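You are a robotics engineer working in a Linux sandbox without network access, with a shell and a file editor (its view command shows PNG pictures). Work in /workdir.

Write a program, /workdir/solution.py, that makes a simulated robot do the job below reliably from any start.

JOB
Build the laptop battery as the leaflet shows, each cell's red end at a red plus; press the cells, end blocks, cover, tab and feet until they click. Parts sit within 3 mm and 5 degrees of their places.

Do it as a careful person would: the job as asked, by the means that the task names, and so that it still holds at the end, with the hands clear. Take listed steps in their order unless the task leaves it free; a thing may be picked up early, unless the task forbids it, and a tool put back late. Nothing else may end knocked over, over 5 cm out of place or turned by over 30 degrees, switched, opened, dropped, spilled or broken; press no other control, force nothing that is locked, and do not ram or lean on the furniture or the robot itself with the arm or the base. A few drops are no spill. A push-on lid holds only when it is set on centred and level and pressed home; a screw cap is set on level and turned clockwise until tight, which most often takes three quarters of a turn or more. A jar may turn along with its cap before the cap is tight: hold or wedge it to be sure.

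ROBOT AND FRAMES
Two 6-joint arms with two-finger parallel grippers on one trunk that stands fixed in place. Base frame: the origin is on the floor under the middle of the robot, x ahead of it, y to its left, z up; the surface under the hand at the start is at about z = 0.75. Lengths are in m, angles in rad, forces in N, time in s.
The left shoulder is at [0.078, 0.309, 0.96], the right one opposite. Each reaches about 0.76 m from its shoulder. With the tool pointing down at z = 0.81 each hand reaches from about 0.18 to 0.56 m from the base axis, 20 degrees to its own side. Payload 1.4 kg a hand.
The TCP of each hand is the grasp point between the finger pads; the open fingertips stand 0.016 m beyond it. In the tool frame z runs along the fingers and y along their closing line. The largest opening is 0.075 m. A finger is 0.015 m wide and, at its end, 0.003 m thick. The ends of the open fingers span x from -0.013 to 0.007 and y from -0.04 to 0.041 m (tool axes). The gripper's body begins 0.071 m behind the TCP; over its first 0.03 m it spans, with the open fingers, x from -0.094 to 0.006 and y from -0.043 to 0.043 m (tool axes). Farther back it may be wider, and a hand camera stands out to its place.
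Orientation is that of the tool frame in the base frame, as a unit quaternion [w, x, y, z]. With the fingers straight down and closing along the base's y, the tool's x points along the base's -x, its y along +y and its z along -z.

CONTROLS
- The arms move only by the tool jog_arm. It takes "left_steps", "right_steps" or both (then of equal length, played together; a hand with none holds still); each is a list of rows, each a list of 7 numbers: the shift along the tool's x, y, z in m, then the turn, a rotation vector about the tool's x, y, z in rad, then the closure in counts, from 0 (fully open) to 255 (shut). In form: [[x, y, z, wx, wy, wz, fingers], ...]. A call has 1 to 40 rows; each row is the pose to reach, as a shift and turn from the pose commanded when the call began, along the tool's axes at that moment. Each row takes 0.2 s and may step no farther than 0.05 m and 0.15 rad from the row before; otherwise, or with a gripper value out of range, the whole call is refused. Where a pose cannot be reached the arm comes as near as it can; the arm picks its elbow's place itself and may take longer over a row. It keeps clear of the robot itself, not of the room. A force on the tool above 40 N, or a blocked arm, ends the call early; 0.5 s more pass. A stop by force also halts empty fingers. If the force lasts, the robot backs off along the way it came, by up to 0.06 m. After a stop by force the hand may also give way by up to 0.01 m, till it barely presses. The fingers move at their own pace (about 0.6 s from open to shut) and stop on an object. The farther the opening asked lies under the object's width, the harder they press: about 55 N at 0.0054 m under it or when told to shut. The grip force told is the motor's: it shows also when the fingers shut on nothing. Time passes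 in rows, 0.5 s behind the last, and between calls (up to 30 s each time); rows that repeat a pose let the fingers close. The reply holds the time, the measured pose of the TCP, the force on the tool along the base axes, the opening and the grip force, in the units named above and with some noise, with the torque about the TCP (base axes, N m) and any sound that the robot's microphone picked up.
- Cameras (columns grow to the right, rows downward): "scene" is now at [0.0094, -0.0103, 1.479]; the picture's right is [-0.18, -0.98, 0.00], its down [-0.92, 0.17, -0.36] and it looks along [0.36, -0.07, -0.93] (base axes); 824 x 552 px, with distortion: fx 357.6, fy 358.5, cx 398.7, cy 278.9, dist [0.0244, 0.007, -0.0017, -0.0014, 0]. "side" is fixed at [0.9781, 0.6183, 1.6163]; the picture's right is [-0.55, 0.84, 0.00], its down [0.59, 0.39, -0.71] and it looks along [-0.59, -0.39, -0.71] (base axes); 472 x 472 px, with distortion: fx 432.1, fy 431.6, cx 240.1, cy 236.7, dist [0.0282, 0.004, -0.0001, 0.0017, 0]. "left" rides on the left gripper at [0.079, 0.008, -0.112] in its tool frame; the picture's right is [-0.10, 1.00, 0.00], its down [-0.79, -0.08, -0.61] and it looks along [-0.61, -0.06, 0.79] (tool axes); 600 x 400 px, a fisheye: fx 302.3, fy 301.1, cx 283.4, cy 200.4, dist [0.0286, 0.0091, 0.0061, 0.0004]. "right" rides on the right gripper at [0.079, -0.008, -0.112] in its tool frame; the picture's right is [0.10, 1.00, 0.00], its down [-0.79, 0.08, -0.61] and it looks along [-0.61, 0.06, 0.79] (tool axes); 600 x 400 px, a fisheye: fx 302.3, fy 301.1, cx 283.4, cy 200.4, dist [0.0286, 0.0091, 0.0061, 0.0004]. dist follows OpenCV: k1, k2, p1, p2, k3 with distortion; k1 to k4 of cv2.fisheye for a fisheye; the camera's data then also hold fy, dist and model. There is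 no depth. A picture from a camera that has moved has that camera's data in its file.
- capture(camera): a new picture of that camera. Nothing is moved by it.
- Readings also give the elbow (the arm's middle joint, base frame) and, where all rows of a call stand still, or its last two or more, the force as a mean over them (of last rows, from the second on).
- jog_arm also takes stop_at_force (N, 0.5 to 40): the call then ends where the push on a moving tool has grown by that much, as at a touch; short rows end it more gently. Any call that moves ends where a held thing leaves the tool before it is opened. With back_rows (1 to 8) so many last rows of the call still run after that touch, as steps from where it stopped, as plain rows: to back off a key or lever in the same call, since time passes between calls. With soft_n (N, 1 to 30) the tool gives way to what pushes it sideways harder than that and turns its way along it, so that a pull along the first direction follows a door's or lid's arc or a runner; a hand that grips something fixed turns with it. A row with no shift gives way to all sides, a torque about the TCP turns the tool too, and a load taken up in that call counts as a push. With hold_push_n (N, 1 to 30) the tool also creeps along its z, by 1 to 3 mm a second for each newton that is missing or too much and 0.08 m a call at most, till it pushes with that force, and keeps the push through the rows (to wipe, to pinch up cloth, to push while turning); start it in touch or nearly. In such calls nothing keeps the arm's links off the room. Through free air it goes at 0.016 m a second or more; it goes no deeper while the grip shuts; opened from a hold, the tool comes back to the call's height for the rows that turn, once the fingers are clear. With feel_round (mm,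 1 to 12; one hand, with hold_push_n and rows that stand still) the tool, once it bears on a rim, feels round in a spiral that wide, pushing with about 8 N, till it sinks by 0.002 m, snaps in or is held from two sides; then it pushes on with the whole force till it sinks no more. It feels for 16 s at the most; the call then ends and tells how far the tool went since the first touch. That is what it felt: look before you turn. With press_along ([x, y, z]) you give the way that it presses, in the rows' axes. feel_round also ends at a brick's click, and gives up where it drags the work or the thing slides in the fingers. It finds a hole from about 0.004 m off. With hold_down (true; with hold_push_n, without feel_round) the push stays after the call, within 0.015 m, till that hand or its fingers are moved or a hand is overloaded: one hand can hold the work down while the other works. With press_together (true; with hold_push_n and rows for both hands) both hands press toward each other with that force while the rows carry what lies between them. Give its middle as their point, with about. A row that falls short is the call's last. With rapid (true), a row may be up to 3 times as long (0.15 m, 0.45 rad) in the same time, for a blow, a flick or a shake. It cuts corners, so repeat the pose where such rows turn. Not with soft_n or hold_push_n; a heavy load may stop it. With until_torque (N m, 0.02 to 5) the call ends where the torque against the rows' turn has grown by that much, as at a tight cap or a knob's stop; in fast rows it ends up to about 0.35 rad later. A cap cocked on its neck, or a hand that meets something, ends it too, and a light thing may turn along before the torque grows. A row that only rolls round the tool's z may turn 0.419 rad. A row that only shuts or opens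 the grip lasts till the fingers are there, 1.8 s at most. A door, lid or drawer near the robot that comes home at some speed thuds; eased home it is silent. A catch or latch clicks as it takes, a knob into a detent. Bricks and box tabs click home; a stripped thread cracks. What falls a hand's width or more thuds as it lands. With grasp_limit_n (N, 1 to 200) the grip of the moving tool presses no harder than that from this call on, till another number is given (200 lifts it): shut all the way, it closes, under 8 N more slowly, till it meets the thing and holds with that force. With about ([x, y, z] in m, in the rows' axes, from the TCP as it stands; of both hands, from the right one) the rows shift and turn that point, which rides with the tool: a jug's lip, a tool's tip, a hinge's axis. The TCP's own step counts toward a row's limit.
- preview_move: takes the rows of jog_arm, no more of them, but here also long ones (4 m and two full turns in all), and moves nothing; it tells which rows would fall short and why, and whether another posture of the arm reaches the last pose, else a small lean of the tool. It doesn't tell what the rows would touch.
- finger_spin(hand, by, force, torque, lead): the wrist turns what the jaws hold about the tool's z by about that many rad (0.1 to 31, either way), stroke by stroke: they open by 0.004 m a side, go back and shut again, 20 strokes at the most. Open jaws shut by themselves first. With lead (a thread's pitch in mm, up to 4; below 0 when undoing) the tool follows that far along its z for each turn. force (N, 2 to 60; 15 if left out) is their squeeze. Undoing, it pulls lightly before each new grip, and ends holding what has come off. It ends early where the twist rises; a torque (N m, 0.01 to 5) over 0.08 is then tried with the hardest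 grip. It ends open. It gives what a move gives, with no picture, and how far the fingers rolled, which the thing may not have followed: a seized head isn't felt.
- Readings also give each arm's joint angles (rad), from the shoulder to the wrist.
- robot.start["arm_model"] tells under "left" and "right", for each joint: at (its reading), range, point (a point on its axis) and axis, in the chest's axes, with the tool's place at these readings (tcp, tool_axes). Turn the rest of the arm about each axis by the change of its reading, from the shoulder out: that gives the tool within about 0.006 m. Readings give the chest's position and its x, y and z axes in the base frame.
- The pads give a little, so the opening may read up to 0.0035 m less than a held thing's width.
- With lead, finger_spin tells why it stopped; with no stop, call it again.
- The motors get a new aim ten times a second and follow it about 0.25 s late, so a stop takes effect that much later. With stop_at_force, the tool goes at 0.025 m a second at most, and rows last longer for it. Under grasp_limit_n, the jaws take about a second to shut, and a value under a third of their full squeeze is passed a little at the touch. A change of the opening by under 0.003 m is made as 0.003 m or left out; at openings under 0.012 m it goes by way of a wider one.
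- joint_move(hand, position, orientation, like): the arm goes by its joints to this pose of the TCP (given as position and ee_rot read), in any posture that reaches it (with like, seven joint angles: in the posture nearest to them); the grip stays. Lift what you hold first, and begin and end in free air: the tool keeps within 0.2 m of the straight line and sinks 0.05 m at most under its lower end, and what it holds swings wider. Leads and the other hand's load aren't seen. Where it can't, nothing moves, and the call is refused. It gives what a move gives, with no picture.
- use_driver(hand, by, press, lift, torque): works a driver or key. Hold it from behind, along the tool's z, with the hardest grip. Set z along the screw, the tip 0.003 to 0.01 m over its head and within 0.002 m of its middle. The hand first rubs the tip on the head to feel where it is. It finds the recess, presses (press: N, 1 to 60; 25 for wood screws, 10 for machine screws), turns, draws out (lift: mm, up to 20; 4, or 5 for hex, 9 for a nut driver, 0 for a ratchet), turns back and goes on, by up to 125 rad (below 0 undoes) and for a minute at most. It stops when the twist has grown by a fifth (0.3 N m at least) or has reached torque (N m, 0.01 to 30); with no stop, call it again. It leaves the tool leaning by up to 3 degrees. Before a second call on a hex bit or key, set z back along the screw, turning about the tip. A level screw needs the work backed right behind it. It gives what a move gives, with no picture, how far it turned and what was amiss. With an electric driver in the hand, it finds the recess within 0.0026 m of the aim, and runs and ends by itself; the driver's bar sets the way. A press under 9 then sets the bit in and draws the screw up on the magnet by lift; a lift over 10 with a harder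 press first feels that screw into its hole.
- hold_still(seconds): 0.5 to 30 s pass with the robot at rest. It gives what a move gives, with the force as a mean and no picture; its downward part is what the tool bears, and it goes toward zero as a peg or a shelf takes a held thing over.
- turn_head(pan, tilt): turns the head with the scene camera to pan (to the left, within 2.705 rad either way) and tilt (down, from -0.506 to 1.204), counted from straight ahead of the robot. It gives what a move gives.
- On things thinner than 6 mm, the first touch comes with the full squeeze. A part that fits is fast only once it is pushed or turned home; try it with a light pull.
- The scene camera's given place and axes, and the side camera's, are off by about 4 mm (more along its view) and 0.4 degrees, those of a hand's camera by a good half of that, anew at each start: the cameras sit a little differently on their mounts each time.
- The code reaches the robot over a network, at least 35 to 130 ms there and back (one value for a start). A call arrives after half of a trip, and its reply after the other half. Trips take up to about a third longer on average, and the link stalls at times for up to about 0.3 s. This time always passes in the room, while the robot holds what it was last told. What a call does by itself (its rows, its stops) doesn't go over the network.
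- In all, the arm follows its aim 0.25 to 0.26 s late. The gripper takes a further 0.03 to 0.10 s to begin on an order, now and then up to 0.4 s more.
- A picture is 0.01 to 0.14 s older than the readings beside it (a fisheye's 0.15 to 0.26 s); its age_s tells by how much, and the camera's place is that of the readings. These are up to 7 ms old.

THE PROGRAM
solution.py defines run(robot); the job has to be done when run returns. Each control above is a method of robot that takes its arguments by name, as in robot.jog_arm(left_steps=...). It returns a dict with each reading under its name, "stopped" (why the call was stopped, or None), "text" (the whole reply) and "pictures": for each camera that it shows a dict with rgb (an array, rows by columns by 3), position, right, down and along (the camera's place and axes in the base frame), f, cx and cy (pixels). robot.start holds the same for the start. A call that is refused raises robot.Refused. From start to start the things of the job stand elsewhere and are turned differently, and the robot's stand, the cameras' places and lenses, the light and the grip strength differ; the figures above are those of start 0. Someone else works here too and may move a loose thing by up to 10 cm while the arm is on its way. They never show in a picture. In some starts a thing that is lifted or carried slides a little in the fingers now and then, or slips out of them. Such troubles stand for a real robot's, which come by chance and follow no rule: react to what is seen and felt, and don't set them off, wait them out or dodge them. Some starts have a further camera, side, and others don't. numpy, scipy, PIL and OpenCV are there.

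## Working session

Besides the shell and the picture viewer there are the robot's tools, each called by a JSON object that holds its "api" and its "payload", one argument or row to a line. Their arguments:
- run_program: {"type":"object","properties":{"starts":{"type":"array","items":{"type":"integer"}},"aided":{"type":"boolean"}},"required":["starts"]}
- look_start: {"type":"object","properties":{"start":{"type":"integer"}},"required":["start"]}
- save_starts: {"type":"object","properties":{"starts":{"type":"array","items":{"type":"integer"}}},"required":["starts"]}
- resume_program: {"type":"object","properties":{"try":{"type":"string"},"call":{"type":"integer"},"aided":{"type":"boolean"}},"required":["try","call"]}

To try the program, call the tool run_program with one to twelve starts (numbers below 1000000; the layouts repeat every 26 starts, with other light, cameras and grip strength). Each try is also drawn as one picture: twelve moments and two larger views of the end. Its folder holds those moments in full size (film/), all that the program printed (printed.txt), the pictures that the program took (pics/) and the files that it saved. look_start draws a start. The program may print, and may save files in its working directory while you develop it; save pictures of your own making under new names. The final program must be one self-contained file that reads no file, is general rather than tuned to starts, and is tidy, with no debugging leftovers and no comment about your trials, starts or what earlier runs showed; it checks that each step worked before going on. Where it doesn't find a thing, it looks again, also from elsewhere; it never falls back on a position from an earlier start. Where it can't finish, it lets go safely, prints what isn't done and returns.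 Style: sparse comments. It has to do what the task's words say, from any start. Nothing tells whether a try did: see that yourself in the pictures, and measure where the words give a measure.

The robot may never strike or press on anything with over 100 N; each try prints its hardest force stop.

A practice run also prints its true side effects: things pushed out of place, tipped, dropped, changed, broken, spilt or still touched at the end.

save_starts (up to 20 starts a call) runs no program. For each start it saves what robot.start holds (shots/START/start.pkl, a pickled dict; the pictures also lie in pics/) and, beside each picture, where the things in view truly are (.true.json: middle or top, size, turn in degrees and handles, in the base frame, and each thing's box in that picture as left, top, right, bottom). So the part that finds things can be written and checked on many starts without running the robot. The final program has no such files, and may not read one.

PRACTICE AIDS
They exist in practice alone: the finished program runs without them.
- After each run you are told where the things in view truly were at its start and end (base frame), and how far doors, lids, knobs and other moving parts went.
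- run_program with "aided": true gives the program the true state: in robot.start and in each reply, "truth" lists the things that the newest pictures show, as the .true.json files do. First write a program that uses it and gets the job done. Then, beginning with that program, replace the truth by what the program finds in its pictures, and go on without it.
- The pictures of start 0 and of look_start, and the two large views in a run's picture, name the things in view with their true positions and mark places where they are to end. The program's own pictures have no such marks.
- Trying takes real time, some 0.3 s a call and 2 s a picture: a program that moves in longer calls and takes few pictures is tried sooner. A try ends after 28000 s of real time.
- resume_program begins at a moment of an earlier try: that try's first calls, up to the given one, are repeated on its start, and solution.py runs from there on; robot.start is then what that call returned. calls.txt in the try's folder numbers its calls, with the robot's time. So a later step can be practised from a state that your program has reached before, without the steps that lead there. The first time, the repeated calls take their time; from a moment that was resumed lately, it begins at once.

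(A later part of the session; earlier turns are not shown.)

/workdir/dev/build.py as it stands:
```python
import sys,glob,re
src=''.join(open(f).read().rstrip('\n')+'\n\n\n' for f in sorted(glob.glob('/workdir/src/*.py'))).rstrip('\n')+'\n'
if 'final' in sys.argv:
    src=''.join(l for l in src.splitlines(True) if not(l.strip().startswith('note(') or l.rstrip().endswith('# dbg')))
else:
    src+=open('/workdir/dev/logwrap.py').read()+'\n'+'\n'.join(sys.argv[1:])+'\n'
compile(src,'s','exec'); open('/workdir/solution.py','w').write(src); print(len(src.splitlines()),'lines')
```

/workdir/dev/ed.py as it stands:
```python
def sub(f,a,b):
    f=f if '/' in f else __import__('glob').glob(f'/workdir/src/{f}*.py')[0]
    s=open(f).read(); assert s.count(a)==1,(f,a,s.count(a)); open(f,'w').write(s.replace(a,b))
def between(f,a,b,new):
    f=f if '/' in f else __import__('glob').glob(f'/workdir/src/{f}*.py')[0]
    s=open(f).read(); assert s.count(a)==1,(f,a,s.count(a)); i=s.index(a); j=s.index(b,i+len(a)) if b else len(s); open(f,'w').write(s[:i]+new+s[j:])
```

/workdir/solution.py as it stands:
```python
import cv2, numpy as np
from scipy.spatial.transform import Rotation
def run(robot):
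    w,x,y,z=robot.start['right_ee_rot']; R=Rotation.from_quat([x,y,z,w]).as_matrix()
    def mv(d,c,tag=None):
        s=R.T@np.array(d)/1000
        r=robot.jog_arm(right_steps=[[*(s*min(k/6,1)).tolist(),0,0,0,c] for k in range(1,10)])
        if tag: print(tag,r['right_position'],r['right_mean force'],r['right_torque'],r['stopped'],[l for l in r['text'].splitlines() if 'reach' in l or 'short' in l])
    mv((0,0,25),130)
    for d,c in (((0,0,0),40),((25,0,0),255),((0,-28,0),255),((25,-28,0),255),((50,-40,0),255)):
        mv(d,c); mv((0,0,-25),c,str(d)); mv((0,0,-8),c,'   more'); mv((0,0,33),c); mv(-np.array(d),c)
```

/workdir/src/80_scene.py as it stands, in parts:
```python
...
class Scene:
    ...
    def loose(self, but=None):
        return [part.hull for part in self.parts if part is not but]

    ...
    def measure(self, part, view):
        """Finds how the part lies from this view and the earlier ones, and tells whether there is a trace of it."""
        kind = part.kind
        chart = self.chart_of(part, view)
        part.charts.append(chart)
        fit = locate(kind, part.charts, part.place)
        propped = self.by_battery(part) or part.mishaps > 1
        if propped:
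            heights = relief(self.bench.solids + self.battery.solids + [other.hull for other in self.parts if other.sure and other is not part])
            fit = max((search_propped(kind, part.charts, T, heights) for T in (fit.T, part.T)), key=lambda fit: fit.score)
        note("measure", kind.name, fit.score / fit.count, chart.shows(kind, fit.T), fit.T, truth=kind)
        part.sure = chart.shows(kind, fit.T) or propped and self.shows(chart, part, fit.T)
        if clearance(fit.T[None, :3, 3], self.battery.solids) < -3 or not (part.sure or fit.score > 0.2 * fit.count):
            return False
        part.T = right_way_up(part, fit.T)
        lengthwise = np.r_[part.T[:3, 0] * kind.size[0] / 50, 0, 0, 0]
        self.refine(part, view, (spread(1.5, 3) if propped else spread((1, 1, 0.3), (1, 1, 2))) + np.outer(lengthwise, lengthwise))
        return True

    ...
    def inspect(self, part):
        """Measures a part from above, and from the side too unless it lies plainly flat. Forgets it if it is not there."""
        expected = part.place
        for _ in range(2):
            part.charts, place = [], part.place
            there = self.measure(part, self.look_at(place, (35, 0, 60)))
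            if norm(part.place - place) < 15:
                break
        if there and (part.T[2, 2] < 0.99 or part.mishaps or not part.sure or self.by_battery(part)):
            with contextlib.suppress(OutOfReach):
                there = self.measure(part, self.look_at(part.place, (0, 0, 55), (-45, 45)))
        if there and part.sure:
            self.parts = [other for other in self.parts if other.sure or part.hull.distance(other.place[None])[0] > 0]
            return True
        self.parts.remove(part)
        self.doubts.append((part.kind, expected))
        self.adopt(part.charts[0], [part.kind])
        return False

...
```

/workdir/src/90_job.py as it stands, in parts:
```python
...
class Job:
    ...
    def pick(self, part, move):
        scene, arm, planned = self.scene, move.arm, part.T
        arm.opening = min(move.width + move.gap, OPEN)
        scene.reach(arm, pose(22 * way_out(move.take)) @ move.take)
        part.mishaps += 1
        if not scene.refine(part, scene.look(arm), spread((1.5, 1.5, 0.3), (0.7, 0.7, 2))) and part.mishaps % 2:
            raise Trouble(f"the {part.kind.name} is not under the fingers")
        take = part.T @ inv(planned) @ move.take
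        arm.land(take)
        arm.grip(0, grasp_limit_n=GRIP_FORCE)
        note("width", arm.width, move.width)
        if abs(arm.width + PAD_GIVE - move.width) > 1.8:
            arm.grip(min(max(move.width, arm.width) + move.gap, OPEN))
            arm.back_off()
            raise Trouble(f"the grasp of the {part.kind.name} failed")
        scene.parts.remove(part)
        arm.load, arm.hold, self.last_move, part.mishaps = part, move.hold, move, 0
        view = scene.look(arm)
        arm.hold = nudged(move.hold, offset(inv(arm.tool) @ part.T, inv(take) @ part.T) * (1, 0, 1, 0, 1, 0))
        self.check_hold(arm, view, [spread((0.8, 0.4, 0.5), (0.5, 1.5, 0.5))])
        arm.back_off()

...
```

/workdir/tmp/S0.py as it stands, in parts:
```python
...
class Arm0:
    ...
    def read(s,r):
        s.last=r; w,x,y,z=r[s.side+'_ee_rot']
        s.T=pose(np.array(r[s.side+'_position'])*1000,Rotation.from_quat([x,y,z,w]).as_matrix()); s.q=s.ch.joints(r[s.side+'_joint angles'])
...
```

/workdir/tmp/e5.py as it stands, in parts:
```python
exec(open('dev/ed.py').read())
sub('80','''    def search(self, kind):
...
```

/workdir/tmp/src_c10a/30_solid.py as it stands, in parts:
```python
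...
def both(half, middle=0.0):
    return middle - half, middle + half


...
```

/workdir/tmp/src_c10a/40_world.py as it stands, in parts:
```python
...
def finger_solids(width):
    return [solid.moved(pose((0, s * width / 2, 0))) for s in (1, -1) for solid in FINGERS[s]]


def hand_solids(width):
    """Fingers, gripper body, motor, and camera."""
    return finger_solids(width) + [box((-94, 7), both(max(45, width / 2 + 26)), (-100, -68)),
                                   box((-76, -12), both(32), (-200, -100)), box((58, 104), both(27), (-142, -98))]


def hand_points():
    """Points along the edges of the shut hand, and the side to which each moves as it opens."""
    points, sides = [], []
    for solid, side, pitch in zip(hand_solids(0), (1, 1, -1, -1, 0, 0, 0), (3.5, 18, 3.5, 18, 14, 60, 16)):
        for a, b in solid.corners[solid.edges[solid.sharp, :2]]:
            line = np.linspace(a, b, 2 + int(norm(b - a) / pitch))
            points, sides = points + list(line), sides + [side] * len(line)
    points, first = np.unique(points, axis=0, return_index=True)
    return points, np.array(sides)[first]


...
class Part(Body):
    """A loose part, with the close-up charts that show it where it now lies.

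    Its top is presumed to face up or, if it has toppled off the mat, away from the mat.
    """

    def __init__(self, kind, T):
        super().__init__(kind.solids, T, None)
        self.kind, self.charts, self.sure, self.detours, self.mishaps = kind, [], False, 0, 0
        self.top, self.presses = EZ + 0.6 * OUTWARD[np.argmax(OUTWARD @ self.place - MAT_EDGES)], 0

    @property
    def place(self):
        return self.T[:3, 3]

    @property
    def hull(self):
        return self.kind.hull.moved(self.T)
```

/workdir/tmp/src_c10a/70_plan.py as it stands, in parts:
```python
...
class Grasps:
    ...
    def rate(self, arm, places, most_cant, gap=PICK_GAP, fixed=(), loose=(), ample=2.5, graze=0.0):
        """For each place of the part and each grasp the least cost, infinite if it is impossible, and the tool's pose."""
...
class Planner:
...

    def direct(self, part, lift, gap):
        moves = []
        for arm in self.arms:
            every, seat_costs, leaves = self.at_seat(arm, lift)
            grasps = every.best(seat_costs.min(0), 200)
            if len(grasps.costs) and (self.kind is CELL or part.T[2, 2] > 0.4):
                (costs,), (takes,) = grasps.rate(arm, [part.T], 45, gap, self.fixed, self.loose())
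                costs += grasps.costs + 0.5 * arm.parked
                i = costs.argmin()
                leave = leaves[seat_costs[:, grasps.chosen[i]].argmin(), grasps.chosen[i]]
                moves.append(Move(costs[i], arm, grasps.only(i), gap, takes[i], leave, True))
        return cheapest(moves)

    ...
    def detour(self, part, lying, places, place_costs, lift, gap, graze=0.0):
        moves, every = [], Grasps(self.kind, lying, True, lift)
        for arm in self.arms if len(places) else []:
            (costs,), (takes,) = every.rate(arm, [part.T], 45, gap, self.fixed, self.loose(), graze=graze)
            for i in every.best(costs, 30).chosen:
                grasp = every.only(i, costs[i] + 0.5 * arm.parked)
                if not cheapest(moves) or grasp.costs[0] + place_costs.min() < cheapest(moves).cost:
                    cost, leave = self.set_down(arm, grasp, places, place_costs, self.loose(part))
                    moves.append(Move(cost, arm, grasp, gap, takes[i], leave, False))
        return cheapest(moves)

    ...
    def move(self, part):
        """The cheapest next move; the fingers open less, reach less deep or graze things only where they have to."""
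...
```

```bash
cd /workdir && grep -n "mishaps" src/*.py; cat > tmp/e6.py <<'EOF'
exec(open('dev/ed.py').read())
between('40','    """Fingers, gripper body, motor, and camera."""','def hand_points','''    """Fingers, gripper body, finger rail, motor, and camera."""
    return finger_solids(width) + [box((-94, 7), both(max(45, width / 2 + 26)), (-100, -68)), box((-94, -85), both(32), (-68, -57)),
                                   box((-76, -12), both(32), (-200, -100)), box((58, 104), both(27), (-142, -98))]


''')
sub('40','(1, 1, -1, -1, 0, 0, 0), (3.5, 18, 3.5, 18, 14, 60, 16)','(1, 1, -1, -1, 0, 0, 0, 0), (3.5, 18, 3.5, 18, 14, 20, 60, 16)')
sub('40','self.kind, self.charts, self.sure, self.detours, self.mishaps = kind, [], False, 0, 0','self.kind, self.charts, self.sure, self.detours, self.missed = kind, [], False, 0, []')
sub('40','"""A loose part, with the close-up charts that show it where it now lies.','"""A loose part, with the close-up charts that show it where it now lies and the grasps that have missed it there.')
sub('80','or part.mishaps > 1','or len(part.missed) > 1')
sub('80','or part.mishaps or','or part.missed or')
sub('90','        part.mishaps += 1\n','        part.missed.append(move.take)\n')
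sub('90','and part.mishaps % 2','and len(part.missed) % 2')
sub('90','self.last_move, part.mishaps = part, move.hold, move, 0','self.last_move, part.missed = part, move.hold, move, []')
sub('70','''    def direct(self, part, lift, gap):
''','''    def takes(self, arm, grasps, part, gap, graze=0.0):
        """What it costs to take the part with each grasp, and the tool's poses."""
        (costs,), (takes,) = grasps.rate(arm, [part.T], 45, gap, self.fixed, self.loose(), graze=graze)
        return costs + sum(2.0 * (np.abs(takes - T)[:, :3, :3].max((1, 2)) < 0.15) for T in part.missed), takes

    def direct(self, part, lift, gap):
''')
sub('70','(costs,), (takes,) = grasps.rate(arm, [part.T], 45, gap, self.fixed, self.loose())\n','costs, takes = self.takes(arm, grasps, part, gap)\n')
sub('70','(costs,), (takes,) = every.rate(arm, [part.T], 45, gap, self.fixed, self.loose(), graze=graze)\n','costs, takes = self.takes(arm, every, part, gap, graze)\n')
EOF
python3 tmp/e6.py; cat tmp/p2.py; timeout 560 python3 tmp/p2.py '[16,13]' 2>&1 | tail -30 | cut -c1-200
```

```text
src/40_world.py:171:        self.kind, self.charts, self.sure, self.detours, self.mishaps = kind, [], False, 0, 0
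src/80_scene.py:197:        propped = self.by_battery(part) or part.mishaps > 1
src/80_scene.py:232:        if there and (part.T[2, 2] < 0.99 or part.mishaps or not part.sure or self.by_battery(part)):
src/90_job.py:34:        part.mishaps += 1
src/90_job.py:35:        if not scene.refine(part, scene.look(arm), spread((1.5, 1.5, 0.3), (0.7, 0.7, 2))) and part.mishaps % 2:
src/90_job.py:46:        arm.load, arm.hold, self.last_move, part.mishaps = part, move.hold, move, 0
__name__='x'; exec(open('/workdir/tmp/p1.py').read())
for s in eval(sys.argv[1]):
    parts,arms=layout(s); S=Scene(R0(s)); S.arms=arms; S.parts=parts=[Part(p.kind,p.T) for p in parts]; o=''; t=time.time()
    for seat in SEATS:
        k=seat.kind; cand=[p for p in parts if p.kind is k]
        p=min(cand,key=Planner(S,seat).ease)
        for n in range(5):
            m=Planner(S,seat).move(p)
            if m is None: o+=f' [{seat.name} NONE]'; break
            for A in arms: A.parked=A is not m.arm
            if m.final:
                if m.cost>2.5: o+=f' {seat.name}({m.arm.side[0]} {m.cost:.1f} g{m.gap:.0f})'
                break
            tg=m.leave@m.hold; p.detours+=1
            o+=f' {seat.name}>({m.arm.side[0]} {m.cost:.1f} g{m.gap:.0f} L{leanof(m.take):.0f}/{leanof(m.leave):.0f} t{leanof(-tg):.0f} @{tg[0,3]:.0f},{tg[1,3]:.0f})'
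            a=np.abs(tg[2,:3]).argmax(); z=tg[:3,a]*np.sign(tg[2,a]); p.T=pose((*tg[:2,3],k.size[a]/2),pose(turn=unit(np.cross(z,EZ))*np.arccos(min(1,z[2])))[:3,:3]@tg[:3,:3])
        parts.remove(p)
        S.battery.model=S.battery.model+moved(k.solids,seat.T)
    print(s,f'{time.time()-t:.0f}s',o,flush=True)
16 9s  cell 6>(l 3.1 g10 L6/0 t0 @-182,18) cutout(r 2.9 g10) right foot>(r 14.9 g6 L40/40 t90 @180,-10) right foot>(r 5.5 g10 L50/31 t9 @180,-10) tab>(r 4.5 g10 L32/32 t0 @270,-115)
13 4s  cell 6>(l 13.8 g7 L44/28 t0 @-182,-98)
```

```bash
cd /workdir && python3 dev/build.py && cp solution.py tmp/sol034.py
```

```text
2056 lines
```

{"api": "run_program", "payload": {
  "starts": [68,76,77,78,79,80,81,83,86,90,92,93],
  "aided": true
}}

```text
start 68: the program ran to its end; ended at 936 s after 481 calls; force stops 0; side effects: none; picture: runs/034_start68/film.png
truly, at the start (base frame, m): red protection board middle [0.336, -0.251, 0.769], turned 55.0 degrees; yellow thermal cutout middle [0.446, -0.278, 0.765], turned 131.0 degrees; green round cell middle [0.334, 0.232, 0.769], turned -15.0 degrees; green round cell middle [0.355, 0.142, 0.769], turned 78.0 degrees; green round cell middle [0.398, 0.227, 0.769], turned -86.0 degrees; green round cell middle [0.44, 0.137, 0.769], turned 95.0 degrees; green round cell middle [0.489, 0.213, 0.769], turned -102.0 degrees; green round cell middle [0.505, 0.126, 0.769], turned 106.0 degrees; blue contact block middle [0.449, -0.19, 0.767], turned 143.0 degrees; white charge gauge middle [0.277, -0.237, 0.767], turned -111.0 degrees; black battery cover middle [0.318, -0.036, 0.768], turned -102.0 degrees; orange release tab middle [0.193, -0.388, 0.755], turned -77.0 degrees; grey battery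 foot middle [0.46, -0.25, 0.758], turned 130.0 degrees; grey battery foot middle [0.258, -0.384, 0.755], turned -107.0 degrees; battery mat board middle [0.375, -0.048, 0.758], turned -102.0 degrees; grey battery shell middle [0.414, -0.056, 0.768], turned -102.0 degrees
truly, at the end (base frame, m): red protection board middle [0.42, -0.026, 0.772], turned 79.0 degrees; yellow thermal cutout middle [0.4, -0.123, 0.772], turned -102.0 degrees; green round cell middle [0.431, -0.059, 0.772], turned -103.0 degrees; green round cell middle [0.411, 0.015, 0.772], turned -101.0 degrees; green round cell middle [0.445, 0.008, 0.772], turned -102.0 degrees; green round cell middle [0.397, -0.052, 0.772], turned -101.0 degrees; green round cell middle [0.417, -0.127, 0.772], turned -102.0 degrees; green round cell middle [0.383, -0.12, 0.772], turned -101.0 degrees; blue contact block middle [0.39, -0.169, 0.773], turned -101.0 degrees; white charge gauge middle [0.437, 0.057, 0.773], turned -102.0 degrees; black battery cover middle [0.414, -0.056, 0.779], turned -102.0 degrees; orange release tab middle [0.426, -0.058, 0.79], turned -102.0 degrees; grey battery foot middle [0.397, -0.136, 0.79], turned -103.0 degrees; grey battery foot middle [0.431, 0.025, 0.79], turned -103.0 degrees; battery leaflet middle [0.533, 0.517, 0.883], turned -82.0 degrees; copper heat sink middle [0.529, -0.318, 0.766], turned -104.0 degrees
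truly, parts that move: power button slides from 0 (shut) to 1 (open) mm: -0 at the start, -0 to -0 on the way, -0 at the end; f five key slides from 0 (shut) to 2 (open) mm: -0 at the start, -0 to -0 on the way, -0 at the end; louder button slides from 0 (shut) to 1 (open) mm: -0 at the start, -0 to -0 on the way, -0 at the end; quieter button slides from 0 (shut) to 1 (open) mm: -0 at the start, -0 to -0 on the way, -0 at the end; fan wheel turns from 0 (shut) to 360 (open) degrees: -0 at the start, -0 to -0 on the way, -0 at the end; f one key slides from 0 (shut) to 2 (open) mm: -0 at the start, -0 to -0 on the way, -0 at the end; f two key slides from 0 (shut) to 2 (open) mm: -0 at the start, -0 to -0 on the way, -0 at the end; front left heat sink screw turns from 0 (shut) to 2320 (open) degrees: 0 at the start, 0 to 0 on the way, 0 at the end
Trouble: the left arm stopped short: stopped in row 4 (left hand): the held thing left the tool; the commanded pose is now the measured one
The battery is built.
calls 481 sim s 936 MB 179 real s 1117 cpu s 122

start 76: the program ran to its end; ended at 834 s after 455 calls; force stops 0; side effects: none; picture: runs/034_start76/film.png
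truly, at the start (base frame, m): red protection board middle [0.513, -0.213, 0.769], turned -90.0 degrees; yellow thermal cutout middle [0.363, -0.408, 0.759], turned -141.0 degrees; green round cell middle [0.355, 0.234, 0.769], turned -89.0 degrees; green round cell middle [0.357, 0.138, 0.769], turned 91.0 degrees; green round cell middle [0.413, 0.235, 0.769], turned 91.0 degrees; green round cell middle [0.415, 0.139, 0.769], turned -89.0 degrees; green round cell middle [0.507, 0.227, 0.769], turned -105.0 degrees; green round cell middle [0.473, 0.14, 0.769], turned -89.0 degrees; blue contact block middle [0.415, -0.315, 0.767], turned 75.0 degrees; white charge gauge middle [0.304, -0.173, 0.763], turned -39.0 degrees; black battery cover middle [0.361, -0.044, 0.768], turned -89.0 degrees; orange release tab middle [0.339, -0.262, 0.765], turned 145.0 degrees; grey battery foot middle [0.598, -0.406, 0.755], turned 127.0 degrees; grey battery foot middle [0.536, -0.033, 0.761], turned -92.0 degrees; battery mat board middle [0.419, -0.043, 0.758], turned -89.0 degrees; grey battery shell middle [0.459, -0.042, 0.768], turned -89.0 degrees
truly, at the end (base frame, m): red protection board middle [0.459, -0.012, 0.772], turned -88.0 degrees; yellow thermal cutout middle [0.461, -0.11, 0.772], turned -89.0 degrees; green round cell middle [0.441, 0.027, 0.772], turned -89.0 degrees; green round cell middle [0.444, -0.111, 0.772], turned -89.0 degrees; green round cell middle [0.443, -0.042, 0.772], turned -89.0 degrees; green round cell middle [0.477, -0.041, 0.772], turned -89.0 degrees; green round cell middle [0.479, -0.11, 0.772], turned -90.0 degrees; green round cell middle [0.476, 0.028, 0.772], turned -89.0 degrees; blue contact block middle [0.462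, -0.157, 0.773], turned 91.0 degrees; white charge gauge middle [0.458, 0.074, 0.773], turned 91.0 degrees; black battery cover middle [0.46, -0.041, 0.779], turned -89.0 degrees; orange release tab middle [0.473, -0.041, 0.79], turned 92.0 degrees; grey battery foot middle [0.461, -0.123, 0.79], turned -88.0 degrees; grey battery foot middle [0.459, 0.041, 0.79], turned -90.0 degrees; battery leaflet middle [0.447, 0.543, 0.883], turned -69.0 degrees; top key middle [0.572, 0.319, 0.774], slid to -0.0 (shut 0.0, open 0.002)
truly, parts that move: top key slides from 0 (shut) to 2 (open) mm: -0 at the start, -0 to -0 on the way, -0 at the end; pgup key slides from 0 (shut) to 2 (open) mm: -0 at the start, -0 to -0 on the way, -0 at the end; f five key slides from 0 (shut) to 2 (open) mm: -0 at the start, -0 to -0 on the way, -0 at the end; f six key slides from 0 (shut) to 2 (open) mm: -0 at the start, -0 to -0 on the way, -0 at the end; f four key slides from 0 (shut) to 2 (open) mm: -0 at the start, -0 to -0 on the way, -0 at the end; louder button slides from 0 (shut) to 1 (open) mm: -0 at the start, -0 to -0 on the way, -0 at the end; quieter button slides from 0 (shut) to 1 (open) mm: -0 at the start, -0 to -0 on the way, -0 at the end; f one key slides from 0 (shut) to 2 (open) mm: -0 at the start, -0 to -0 on the way, -0 at the end
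The battery is built.
calls 455 sim s 834 MB 187 real s 1058 cpu s 110

start 77: the program ran to its end; ended at 809 s after 393 calls; force stops 0; side effects: none; picture: runs/034_start77/film.png
truly, at the start (base frame, m): red protection board middle [0.477, -0.183, 0.759], turned 80.0 degrees; yellow thermal cutout middle [0.24, -0.202, 0.769], turned -90.0 degrees; green round cell middle [0.379, 0.224, 0.769], turned -102.0 degrees; green round cell middle [0.359, 0.131, 0.769], turned 78.0 degrees; green round cell middle [0.436, 0.212, 0.769], turned 78.0 degrees; green round cell middle [0.415, 0.118, 0.769], turned -102.0 degrees; green round cell middle [0.492, 0.2, 0.769], turned -102.0 degrees; green round cell middle [0.472, 0.106, 0.769], turned -102.0 degrees; blue contact block middle [0.345, -0.24, 0.767], turned -30.0 degrees; white charge gauge middle [0.432, -0.282, 0.767], turned -137.0 degrees; black battery cover middle [0.32, -0.047, 0.768], turned -102.0 degrees; orange release tab middle [0.246, -0.092, 0.757], turned -122.0 degrees; grey battery foot middle [0.255, -0.019, 0.755], turned 34.0 degrees; grey battery foot middle [0.225, -0.346, 0.765], turned -13.0 degrees; battery mat board middle [0.377, -0.06, 0.758], turned -102.0 degrees; grey battery shell middle [0.416, -0.068, 0.768], turned -102.0 degrees
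truly, at the end (base frame, m): red protection board middle [0.494, -0.044, 0.759], turned 79.0 degrees; yellow thermal cutout middle [0.24, -0.202, 0.769], turned -90.0 degrees; green round cell middle [0.433, -0.071, 0.772], turned -102.0 degrees; green round cell middle [0.384, -0.131, 0.772], turned -102.0 degrees; green round cell middle [0.399, -0.063, 0.775], turned -102.0 degrees; green round cell middle [0.447, -0.003, 0.772], turned -102.0 degrees; green round cell middle [0.413, 0.004, 0.772], turned -102.0 degrees; green round cell middle [0.418, -0.138, 0.772], turned -103.0 degrees; blue contact block middle [0.391, -0.18, 0.774], turned 78.0 degrees; white charge gauge middle [0.44, 0.046, 0.773], turned -101.0 degrees; black battery cover middle [0.32, -0.047, 0.768], turned -102.0 degrees; orange release tab middle [0.246, -0.092, 0.757], turned -122.0 degrees; grey battery foot middle [0.255, -0.019, 0.755], turned 34.0 degrees; grey battery foot middle [0.225, -0.346, 0.765], turned -13.0 degrees; battery leaflet middle [0.54, 0.504, 0.883], turned -82.0 degrees; copper heat sink middle [0.529, -0.331, 0.766], turned -104.0 degrees
truly, parts that move: f five key slides from 0 (shut) to 2 (open) mm: -0 at the start, -0 to -0 on the way, -0 at the end; f four key slides from 0 (shut) to 2 (open) mm: -0 at the start, -0 to -0 on the way, -0 at the end; louder button slides from 0 (shut) to 1 (open) mm: -0 at the start, -0 to -0 on the way, -0 at the end; quieter button slides from 0 (shut) to 1 (open) mm: -0 at the start, -0 to -0 on the way, -0 at the end; fan wheel turns from 0 (shut) to 360 (open) degrees: -0 at the start, -0 to -0 on the way, -0 at the end; front right heat sink screw turns from 0 (shut) to 2320 (open) degrees: 0 at the start,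 0 to 0 on the way, 0 at the end; front left heat sink screw turns from 0 (shut) to 2320 (open) degrees: 0 at the start, 0 to 0 on the way, 0 at the end; f one key slides from 0 (shut) to 2 (open) mm: -0 at the start, -0 to -0 on the way, -0 at the end
Trouble: the right arm stopped short: stopped in row 10 (right hand): the held thing left the tool; the commanded pose is now the measured one
Trouble: the grasp of the board failed
Trouble: the grasp of the board failed
Trouble: there is no way to grasp the board
Trouble: there is no way to grasp the board
Trouble: there is no way to grasp the board
Trouble: there is no way to grasp the board
Trouble: there is no way to grasp the board
Trouble: there is no way to grasp the board
Trouble: there is no way to grasp the board
Not done: board, cutout, cover, left foot, right foot, tab
calls 393 sim s 809 MB 200 real s 1046 cpu s 199

start 78: the program ran to its end; ended at 794 s after 427 calls; force stops 0; side effects: none; picture: runs/034_start78/film.png
truly, at the start (base frame, m): red protection board middle [0.422, -0.228, 0.769], turned -153.0 degrees; yellow thermal cutout middle [0.471, -0.338, 0.754], turned 88.0 degrees; green round cell middle [0.431, 0.255, 0.769], turned -104.0 degrees; green round cell middle [0.408, 0.162, 0.769], turned 76.0 degrees; green round cell middle [0.488, 0.241, 0.769], turned 76.0 degrees; green round cell middle [0.464, 0.148, 0.769], turned -104.0 degrees; green round cell middle [0.544, 0.227, 0.769], turned -104.0 degrees; green round cell middle [0.52, 0.134, 0.769], turned -104.0 degrees; blue contact block middle [0.337, -0.332, 0.767], turned 153.0 degrees; white charge gauge middle [0.326, -0.382, 0.757], turned -95.0 degrees; black battery cover middle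 [0.314, -0.025, 0.768], turned -103.0 degrees; orange release tab middle [0.241, -0.318, 0.763], turned 23.0 degrees; grey battery foot middle [0.523, -0.031, 0.765], turned -21.0 degrees; grey battery foot middle [0.297, -0.249, 0.765], turned -88.0 degrees; battery mat board middle [0.42, -0.029, 0.758], turned -104.0 degrees; grey battery shell middle [0.459, -0.038, 0.768], turned -104.0 degrees
truly, at the end (base frame, m): red protection board middle [0.466, -0.009, 0.772], turned -104.0 degrees; yellow thermal cutout middle [0.441, -0.104, 0.772], turned 76.0 degrees; green round cell middle [0.459, 0.033, 0.772], turned -104.0 degrees; green round cell middle [0.425, -0.101, 0.772], turned -105.0 degrees; green round cell middle [0.442, -0.034, 0.772], turned -104.0 degrees; green round cell middle [0.492, 0.025, 0.772], turned -104.0 degrees; green round cell middle [0.458, -0.109, 0.772], turned -104.0 degrees; green round cell middle [0.475, -0.042, 0.772], turned -105.0 degrees; blue contact block middle [0.43, -0.15, 0.773], turned -104.0 degrees; white charge gauge middle [0.487, 0.074, 0.773], turned 75.0 degrees; black battery cover middle [0.459, -0.038, 0.779], turned -104.0 degrees; orange release tab middle [0.471, -0.041, 0.79], turned 76.0 degrees; grey battery foot middle [0.438, -0.118, 0.79], turned -104.0 degrees; grey battery foot middle [0.479, 0.041, 0.79], turned -106.0 degrees; copper heat sink middle [0.563, -0.305, 0.766], turned -106.0 degrees; fan wheel middle [0.546, -0.354, 0.766], turned to -0.0 degrees (shut 0.0, open 360.0)
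truly, parts that move: fan wheel turns from 0 (shut) to 360 (open) degrees: -0 at the start, -0 to -0 on the way, -0 at the end; f five key slides from 0 (shut) to 2 (open) mm: -0 at the start, -0 to -0 on the way, -0 at the end; f four key slides from 0 (shut) to 2 (open) mm: -0 at the start, -0 to -0 on the way, -0 at the end; louder button slides from 0 (shut) to 1 (open) mm: -0 at the start, -0 to -0 on the way, -0 at the end; quieter button slides from 0 (shut) to 1 (open) mm: -0 at the start, -0 to -0 on the way, -0 at the end; f one key slides from 0 (shut) to 2 (open) mm: -0 at the start, -0 to -0 on the way, -0 at the end; f two key slides from 0 (shut) to 2 (open) mm: -0 at the start, -0 to -0 on the way, -0 at the end; front right heat sink screw turns from 0 (shut) to 2320 (open) degrees: 0 at the start, 0 to 0 on the way, 0 at the end
The battery is built.
calls 427 sim s 794 MB 173 real s 989 cpu s 92

start 79: the program ran to its end; ended at 789 s after 399 calls; force stops 0; side effects: none; picture: runs/034_start79/film.png
truly, at the start (base frame, m): red protection board middle [0.522, -0.286, 0.769], turned -8.0 degrees; yellow thermal cutout middle [0.352, -0.237, 0.769], turned 107.0 degrees; green round cell middle [0.374, 0.28, 0.769], turned -88.0 degrees; green round cell middle [0.343, 0.181, 0.769], turned 86.0 degrees; green round cell middle [0.432, 0.281, 0.769], turned 92.0 degrees; green round cell middle [0.434, 0.185, 0.769], turned -88.0 degrees; green round cell middle [0.49, 0.283, 0.769], turned -88.0 degrees; green round cell middle [0.515, 0.189, 0.771], turned 150.0 degrees; blue contact block middle [0.433, -0.308, 0.767], turned 14.0 degrees; white charge gauge middle [0.316, -0.034, 0.757], turned 172.0 degrees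; black battery cover middle [0.381, 0.002, 0.768], turned -88.0 degrees; orange release tab middle [0.471, -0.363, 0.755], turned 172.0 degrees; grey battery foot middle [0.313, 0.064, 0.755], turned 157.0 degrees; grey battery foot middle [0.439, -0.184, 0.765], turned -178.0 degrees; battery mat board middle [0.439, 0.004, 0.758], turned -88.0 degrees; grey battery shell middle [0.479, 0.005, 0.768], turned -88.0 degrees
truly, at the end (base frame, m): red protection board middle [0.479, 0.034, 0.772], turned 92.0 degrees; yellow thermal cutout middle [0.481, -0.063, 0.772], turned 92.0 degrees; green round cell middle [0.494, 0.074, 0.772], turned -88.0 degrees; green round cell middle [0.464, -0.065, 0.772], turned -88.0 degrees; green round cell middle [0.462, 0.004, 0.772], turned -88.0 degrees; green round cell middle [0.496, 0.005, 0.772], turned -88.0 degrees; green round cell middle [0.498, -0.064, 0.772], turned -89.0 degrees; green round cell middle [0.46, 0.073, 0.772], turned -89.0 degrees; blue contact block middle [0.483, -0.111, 0.773], turned 91.0 degrees; white charge gauge middle [0.476, 0.12, 0.773], turned 91.0 degrees; black battery cover middle [0.479, 0.005, 0.779], turned -88.0 degrees; orange release tab middle [0.492, 0.005, 0.79], turned 92.0 degrees; grey battery foot middle [0.477, 0.087, 0.79], turned -88.0 degrees; grey battery foot middle [0.481, -0.077, 0.79], turned 92.0 degrees; battery leaflet middle [0.462, 0.59, 0.883], turned -68.0 degrees; top key middle [0.588, 0.366, 0.774], slid to -0.0 (shut 0.0, open 0.002)
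truly, parts that move: top key slides from 0 (shut) to 2 (open) mm: -0 at the start, -0 to -0 on the way, -0 at the end; prt key slides from 0 (shut) to 2 (open) mm: -0 at the start, -0 to -0 on the way, -0 at the end; f five key slides from 0 (shut) to 2 (open) mm: -0 at the start, -0 to -0 on the way, -0 at the end; louder button slides from 0 (shut) to 1 (open) mm: -0 at the start, -0 to -0 on the way, -0 at the end; quieter button slides from 0 (shut) to 1 (open) mm: -0 at the start, -0 to -0 on the way, -0 at the end; f two key slides from 0 (shut) to 2 (open) mm: -0 at the start, -0 to -0 on the way, -0 at the end; f one key slides from 0 (shut) to 2 (open) mm: -0 at the start, -0 to -0 on the way, -0 at the end; front right heat sink screw turns from 0 (shut) to 2320 (open) degrees: 0 at the start, 0 to 0 on the way, 0 at the end
Trouble: the board is not under the fingers
The battery is built.
calls 399 sim s 789 MB 171 real s 939 cpu s 86

start 80: the program ran to its end; ended at 856 s after 445 calls; force stops 0; side effects: none; picture: runs/034_start80/film.png
truly, at the start (base frame, m): red protection board middle [0.461, -0.287, 0.766], turned 68.0 degrees; yellow thermal cutout middle [0.428, -0.191, 0.769], turned 147.0 degrees; green round cell middle [0.328, 0.338, 0.769], turned -89.0 degrees; green round cell middle [0.33, 0.242, 0.769], turned 91.0 degrees; green round cell middle [0.386, 0.339, 0.769], turned 91.0 degrees; green round cell middle [0.369, 0.245, 0.769], turned -83.0 degrees; green round cell middle [0.444, 0.341, 0.769], turned -89.0 degrees; green round cell middle [0.446, 0.245, 0.769], turned -89.0 degrees; blue contact block middle [0.512, -0.178, 0.764], turned 142.0 degrees; white charge gauge middle [0.345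, -0.285, 0.76], turned 63.0 degrees; black battery cover middle [0.335, 0.06, 0.768], turned -89.0 degrees; orange release tab middle [0.266, 0.067, 0.757], turned 116.0 degrees; grey battery foot middle [0.306, -0.119, 0.765], turned -5.0 degrees; grey battery foot middle [0.377, -0.21, 0.765], turned -139.0 degrees; battery mat board middle [0.393, 0.061, 0.758], turned -89.0 degrees; grey battery shell middle [0.433, 0.062, 0.768], turned -89.0 degrees
truly, at the end (base frame, m): red protection board middle [0.432, 0.092, 0.772], turned 92.0 degrees; yellow thermal cutout middle [0.435, -0.006, 0.772], turned 92.0 degrees; green round cell middle [0.452, -0.006, 0.772], turned -89.0 degrees; green round cell middle [0.417, -0.007, 0.772], turned -88.0 degrees; green round cell middle [0.415, 0.062, 0.772], turned -88.0 degrees; green round cell middle [0.448, 0.132, 0.772], turned -89.0 degrees; green round cell middle [0.414, 0.131, 0.772], turned -89.0 degrees; green round cell middle [0.45, 0.063, 0.772], turned -89.0 degrees; blue contact block middle [0.436, -0.053, 0.773], turned 92.0 degrees; white charge gauge middle [0.43, 0.178, 0.773], turned -89.0 degrees; black battery cover middle [0.433, 0.062, 0.779], turned -89.0 degrees; orange release tab middle [0.446, 0.063, 0.79], turned -89.0 degrees; grey battery foot middle [0.431, 0.144, 0.79], turned 91.0 degrees; grey battery foot middle [0.435, -0.02, 0.79], turned -89.0 degrees; battery leaflet middle [0.418, 0.647, 0.883], turned -69.0 degrees; top key middle [0.543, 0.423, 0.774], slid to -0.0 (shut 0.0, open 0.002)
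truly, parts that move: top key slides from 0 (shut) to 2 (open) mm: -0 at the start, -0 to -0 on the way, -0 at the end; num key slides from 0 (shut) to 2 (open) mm: -0 at the start, -0 to -0 on the way, -0 at the end; scr key slides from 0 (shut) to 2 (open) mm: -0 at the start, -0 to -0 on the way, -0 at the end; f five key slides from 0 (shut) to 2 (open) mm: -0 at the start, -0 to -0 on the way, -0 at the end; f four key slides from 0 (shut) to 2 (open) mm: -0 at the start, -0 to -0 on the way, -0 at the end; louder button slides from 0 (shut) to 1 (open) mm: -0 at the start, -0 to -0 on the way, -0 at the end; quieter button slides from 0 (shut) to 1 (open) mm: -0 at the start, -0 to -0 on the way, -0 at the end; fan wheel turns from 0 (shut) to 360 (open) degrees: -0 at the start, -0 to -0 on the way, -0 at the end
The battery is built.
calls 445 sim s 856 MB 181 real s 1048 cpu s 95

start 81: the program ran to its end; ended at 921 s after 488 calls; force stops 0; side effects: none; picture: runs/034_start81/film.png
truly, at the start (base frame, m): red protection board middle [0.476, -0.202, 0.769], turned -86.0 degrees; yellow thermal cutout middle [0.361, -0.244, 0.759], turned -62.0 degrees; green round cell middle [0.343, 0.296, 0.769], turned -82.0 degrees; green round cell middle [0.356, 0.201, 0.769], turned 98.0 degrees; green round cell middle [0.4, 0.304, 0.769], turned 98.0 degrees; green round cell middle [0.414, 0.209, 0.769], turned -82.0 degrees; green round cell middle [0.458, 0.312, 0.769], turned -82.0 degrees; green round cell middle [0.493, 0.233, 0.769], turned 119.0 degrees; blue contact block middle [0.388, -0.354, 0.757], turned 178.0 degrees; white charge gauge middle [0.463, -0.319, 0.757], turned 176.0 degrees; black battery cover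 middle [0.356, 0.005, 0.768], turned 106.0 degrees; orange release tab middle [0.407, -0.158, 0.765], turned -77.0 degrees; grey battery foot middle [0.56, -0.033, 0.762], turned 99.0 degrees; grey battery foot middle [0.368, -0.167, 0.765], turned -87.0 degrees; battery leaflet middle [0.397, 0.614, 0.883], turned -62.0 degrees; battery mat board middle [0.439, 0.029, 0.758], turned -82.0 degrees
truly, at the end (base frame, m): red protection board middle [0.475, 0.064, 0.772], turned 98.0 degrees; yellow thermal cutout middle [0.488, -0.034, 0.772], turned -81.0 degrees; green round cell middle [0.496, 0.037, 0.772], turned -82.0 degrees; green round cell middle [0.462, 0.032, 0.772], turned -82.0 degrees; green round cell middle [0.452, 0.1, 0.772], turned -82.0 degrees; green round cell middle [0.487, 0.105, 0.772], turned -82.0 degrees; green round cell middle [0.506, -0.032, 0.772], turned -82.0 degrees; green round cell middle [0.471, -0.036, 0.772], turned -81.0 degrees; blue contact block middle [0.495, -0.08, 0.773], turned 97.0 degrees; white charge gauge middle [0.463, 0.149, 0.773], turned -82.0 degrees; black battery cover middle [0.479, 0.034, 0.779], turned -82.0 degrees; orange release tab middle [0.492, 0.036, 0.79], turned -82.0 degrees; grey battery foot middle [0.49, -0.047, 0.79], turned -83.0 degrees; grey battery foot middle [0.468, 0.116, 0.79], turned -83.0 degrees; battery leaflet middle [0.397, 0.614, 0.883], turned -62.0 degrees; top key middle [0.548, 0.406, 0.774], slid to -0.0 (shut 0.0, open 0.002)
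truly, parts that move: top key slides from 0 (shut) to 2 (open) mm: -0 at the start, -0 to -0 on the way, -0 at the end; prt key slides from 0 (shut) to 2 (open) mm: -0 at the start, -0 to -0 on the way, -0 at the end; scr key slides from 0 (shut) to 2 (open) mm: -0 at the start, -0 to -0 on the way, -0 at the end; power button slides from 0 (shut) to 1 (open) mm: -0 at the start, -0 to -0 on the way, -0 at the end; f five key slides from 0 (shut) to 2 (open) mm: -0 at the start, -0 to -0 on the way, -0 at the end; louder button slides from 0 (shut) to 1 (open) mm: -0 at the start, -0 to -0 on the way, -0 at the end; quieter button slides from 0 (shut) to 1 (open) mm: -0 at the start, -0 to -0 on the way, -0 at the end; fan wheel turns from 0 (shut) to 360 (open) degrees: -0 at the start, -0 to -0 on the way, -0 at the end
Trouble: the left arm stopped short: stopped in row 14 (left hand): the held thing left the tool; the commanded pose is now the measured one
Trouble: the right arm stopped short: stopped in row 8 (right hand): the held thing left the tool; the commanded pose is now the measured one
The battery is built.
calls 488 sim s 921 MB 184 real s 1110 cpu s 111

start 83: the program ran to its end; ended at 778 s after 410 calls; force stops 0; side effects: none; picture: runs/034_start83/film.png
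truly, at the start (base frame, m): red protection board middle [0.478, -0.289, 0.769], turned -88.0 degrees; yellow thermal cutout middle [0.284, -0.037, 0.754], turned 44.0 degrees; green round cell middle [0.349, 0.225, 0.769], turned -90.0 degrees; green round cell middle [0.349, 0.129, 0.769], turned 90.0 degrees; green round cell middle [0.407, 0.224, 0.769], turned 90.0 degrees; green round cell middle [0.407, 0.128, 0.769], turned -90.0 degrees; green round cell middle [0.465, 0.224, 0.769], turned -90.0 degrees; green round cell middle [0.465, 0.128, 0.769], turned -90.0 degrees; blue contact block middle [0.301, -0.382, 0.765], turned 163.0 degrees; white charge gauge middle [0.405, -0.394, 0.757], turned -80.0 degrees; black battery cover middle [0.349, -0.053, 0.768], turned -90.0 degrees; orange release tab middle [0.336, -0.261, 0.765], turned -91.0 degrees; grey battery foot middle [0.502, -0.413, 0.755], turned 66.0 degrees; grey battery foot middle [0.289, -0.201, 0.755], turned 178.0 degrees; battery leaflet middle [0.447, 0.532, 0.883], turned -70.0 degrees; battery mat board middle [0.407, -0.054, 0.758], turned -90.0 degrees
truly, at the end (base frame, m): red protection board middle [0.447, -0.024, 0.772], turned -90.0 degrees; yellow thermal cutout middle [0.446, -0.122, 0.772], turned 91.0 degrees; green round cell middle [0.464, -0.054, 0.772], turned -90.0 degrees; green round cell middle [0.429, -0.123, 0.772], turned -91.0 degrees; green round cell middle [0.429, -0.054, 0.772], turned -89.0 degrees; green round cell middle [0.464, 0.015, 0.772], turned -89.0 degrees; green round cell middle [0.429, 0.015, 0.772], turned -90.0 degrees; green round cell middle [0.463, -0.123, 0.772], turned -91.0 degrees; blue contact block middle [0.446, -0.169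, 0.773], turned -90.0 degrees; white charge gauge middle [0.446, 0.062, 0.773], turned 90.0 degrees; black battery cover middle [0.446, -0.054, 0.779], turned -90.0 degrees; orange release tab middle [0.459, -0.054, 0.79], turned -90.0 degrees; grey battery foot middle [0.447, 0.028, 0.79], turned 91.0 degrees; grey battery foot middle [0.446, -0.136, 0.79], turned -89.0 degrees; battery leaflet middle [0.452, 0.534, 0.883], turned -68.0 degrees; top key middle [0.567, 0.305, 0.774], slid to -0.0 (shut 0.0, open 0.002)
truly, parts that move: top key slides from 0 (shut) to 2 (open) mm: -0 at the start, -0 to -0 on the way, -0 at the end; pgup key slides from 0 (shut) to 2 (open) mm: -0 at the start, -0 to -0 on the way, -0 at the end; f five key slides from 0 (shut) to 2 (open) mm: -0 at the start, -0 to -0 on the way, -0 at the end; f four key slides from 0 (shut) to 2 (open) mm: -0 at the start, -0 to -0 on the way, -0 at the end; louder button slides from 0 (shut) to 1 (open) mm: -0 at the start, -0 to -0 on the way, -0 at the end; quieter button slides from 0 (shut) to 1 (open) mm: -0 at the start, -0 to -0 on the way, -0 at the end; fan wheel turns from 0 (shut) to 360 (open) degrees: -0 at the start, -0 to -0 on the way, -0 at the end; front right heat sink screw turns from 0 (shut) to 2320 (open) degrees: 0 at the start, 0 to 0 on the way, 0 at the end
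The battery is built.
calls 410 sim s 778 MB 171 real s 950 cpu s 83

start 86: the program ran to its end; ended at 805 s after 432 calls; force stops 0; side effects: none; picture: runs/034_start86/film.png
truly, at the start (base frame, m): red protection board middle [0.556, -0.22, 0.769], turned -114.0 degrees; yellow thermal cutout middle [0.369, -0.302, 0.759], turned 151.0 degrees; green round cell middle [0.404, 0.321, 0.769], turned 105.0 degrees; green round cell middle [0.436, 0.227, 0.769], turned 86.0 degrees; green round cell middle [0.5, 0.319, 0.769], turned 86.0 degrees; green round cell middle [0.493, 0.223, 0.769], turned -94.0 degrees; green round cell middle [0.615, 0.317, 0.759], turned 84.0 degrees; green round cell middle [0.551, 0.219, 0.769], turned -94.0 degrees; blue contact block middle [0.363, -0.259, 0.767], turned 170.0 degrees; white charge gauge middle [0.487, -0.337, 0.757], turned 37.0 degrees; black battery cover middle [0.423, 0.046, 0.768], turned -94.0 degrees; orange release tab middle [0.345, 0.034, 0.755], turned 92.0 degrees; grey battery foot middle [0.351, -0.18, 0.762], turned 70.0 degrees; grey battery foot middle [0.478, -0.184, 0.765], turned 109.0 degrees; battery mat board middle [0.481, 0.042, 0.758], turned -94.0 degrees; grey battery shell middle [0.521, 0.039, 0.768], turned -94.0 degrees
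truly, at the end (base frame, m): red protection board middle [0.522, 0.069, 0.772], turned -94.0 degrees; yellow thermal cutout middle [0.515, -0.029, 0.772], turned 87.0 degrees; green round cell middle [0.503, 0.041, 0.772], turned -94.0 degrees; green round cell middle [0.508, 0.109, 0.772], turned -94.0 degrees; green round cell middle [0.533, -0.031, 0.772], turned -94.0 degrees; green round cell middle [0.542, 0.107, 0.772], turned -93.0 degrees; green round cell middle [0.498, -0.028, 0.772], turned -94.0 degrees; green round cell middle [0.538, 0.038, 0.772], turned -94.0 degrees; blue contact block middle [0.513, -0.076, 0.773], turned 85.0 degrees; white charge gauge middle [0.528, 0.155, 0.773], turned 85.0 degrees; black battery cover middle [0.52, 0.039, 0.779], turned -94.0 degrees; orange release tab middle [0.533, 0.038, 0.79], turned 86.0 degrees; grey battery foot middle [0.526, 0.121, 0.79], turned 86.0 degrees; grey battery foot middle [0.515, -0.042, 0.79], turned 85.0 degrees; battery leaflet middle [0.56, 0.623, 0.883], turned -74.0 degrees
truly, parts that move: top key slides from 0 (shut) to 2 (open) mm: -0 at the start, -0 to -0 on the way, -0 at the end; power button slides from 0 (shut) to 1 (open) mm: -0 at the start, -0 to -0 on the way, -0 at the end; f five key slides from 0 (shut) to 2 (open) mm: -0 at the start, -0 to -0 on the way, -0 at the end; louder button slides from 0 (shut) to 1 (open) mm: -0 at the start, -0 to -0 on the way, -0 at the end; quieter button slides from 0 (shut) to 1 (open) mm: -0 at the start, -0 to -0 on the way, -0 at the end; fan wheel turns from 0 (shut) to 360 (open) degrees: -0 at the start, -0 to -0 on the way, -0 at the end; f two key slides from 0 (shut) to 2 (open) mm: -0 at the start, -0 to -0 on the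 way, -0 at the end; f one key slides from 0 (shut) to 2 (open) mm: -0 at the start, -0 to -0 on the way, -0 at the end
The battery is built.
calls 432 sim s 805 MB 176 real s 963 cpu s 83

start 90: the program ran to its end; ended at 1024 s after 543 calls; force stops 0; side effects: none; picture: runs/034_start90/film.png
truly, at the start (base frame, m): red protection board middle [0.562, -0.261, 0.769], turned 104.0 degrees; yellow thermal cutout middle [0.582, -0.015, 0.759], turned -47.0 degrees; green round cell middle [0.345, 0.31, 0.769], turned -80.0 degrees; green round cell middle [0.332, 0.205, 0.77], turned 13.0 degrees; green round cell middle [0.403, 0.32, 0.769], turned 100.0 degrees; green round cell middle [0.419, 0.225, 0.769], turned -80.0 degrees; green round cell middle [0.481, 0.329, 0.769], turned -70.0 degrees; green round cell middle [0.476, 0.235, 0.769], turned -80.0 degrees; blue contact block middle [0.491, -0.153, 0.767], turned 154.0 degrees; white charge gauge middle [0.41, -0.339, 0.757], turned -170.0 degrees; black battery cover middle [0.387, 0.024, 0.768], turned 113.0 degrees; orange release tab middle [0.362, -0.159, 0.755], turned -150.0 degrees; grey battery foot middle [0.457, -0.345, 0.755], turned 149.0 degrees; grey battery foot middle [0.531, -0.324, 0.755], turned 54.0 degrees; battery mat board middle [0.45, 0.046, 0.758], turned -80.0 degrees; grey battery shell middle [0.489, 0.052, 0.768], turned -80.0 degrees
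truly, at the end (base frame, m): red protection board middle [0.484, 0.083, 0.772], turned -80.0 degrees; yellow thermal cutout middle [0.5, -0.013, 0.772], turned -80.0 degrees; green round cell middle [0.46, 0.119, 0.772], turned -80.0 degrees; green round cell middle [0.472, 0.051, 0.772], turned -80.0 degrees; green round cell middle [0.483, -0.017, 0.772], turned -80.0 degrees; green round cell middle [0.506, 0.057, 0.772], turned -80.0 degrees; green round cell middle [0.494, 0.125, 0.772], turned -80.0 degrees; green round cell middle [0.518, -0.011, 0.772], turned -81.0 degrees; blue contact block middle [0.508, -0.06, 0.773], turned -81.0 degrees; white charge gauge middle [0.469, 0.168, 0.773], turned -80.0 degrees; black battery cover middle [0.489, 0.054, 0.779], turned -80.0 degrees; orange release tab middle [0.502, 0.056, 0.79], turned -80.0 degrees; grey battery foot middle [0.475, 0.135, 0.79], turned 98.0 degrees; grey battery foot middle [0.502, -0.027, 0.79], turned 100.0 degrees; battery leaflet middle [0.39, 0.629, 0.883], turned -60.0 degrees; top key middle [0.546, 0.426, 0.774], slid to -0.0 (shut 0.0, open 0.002)
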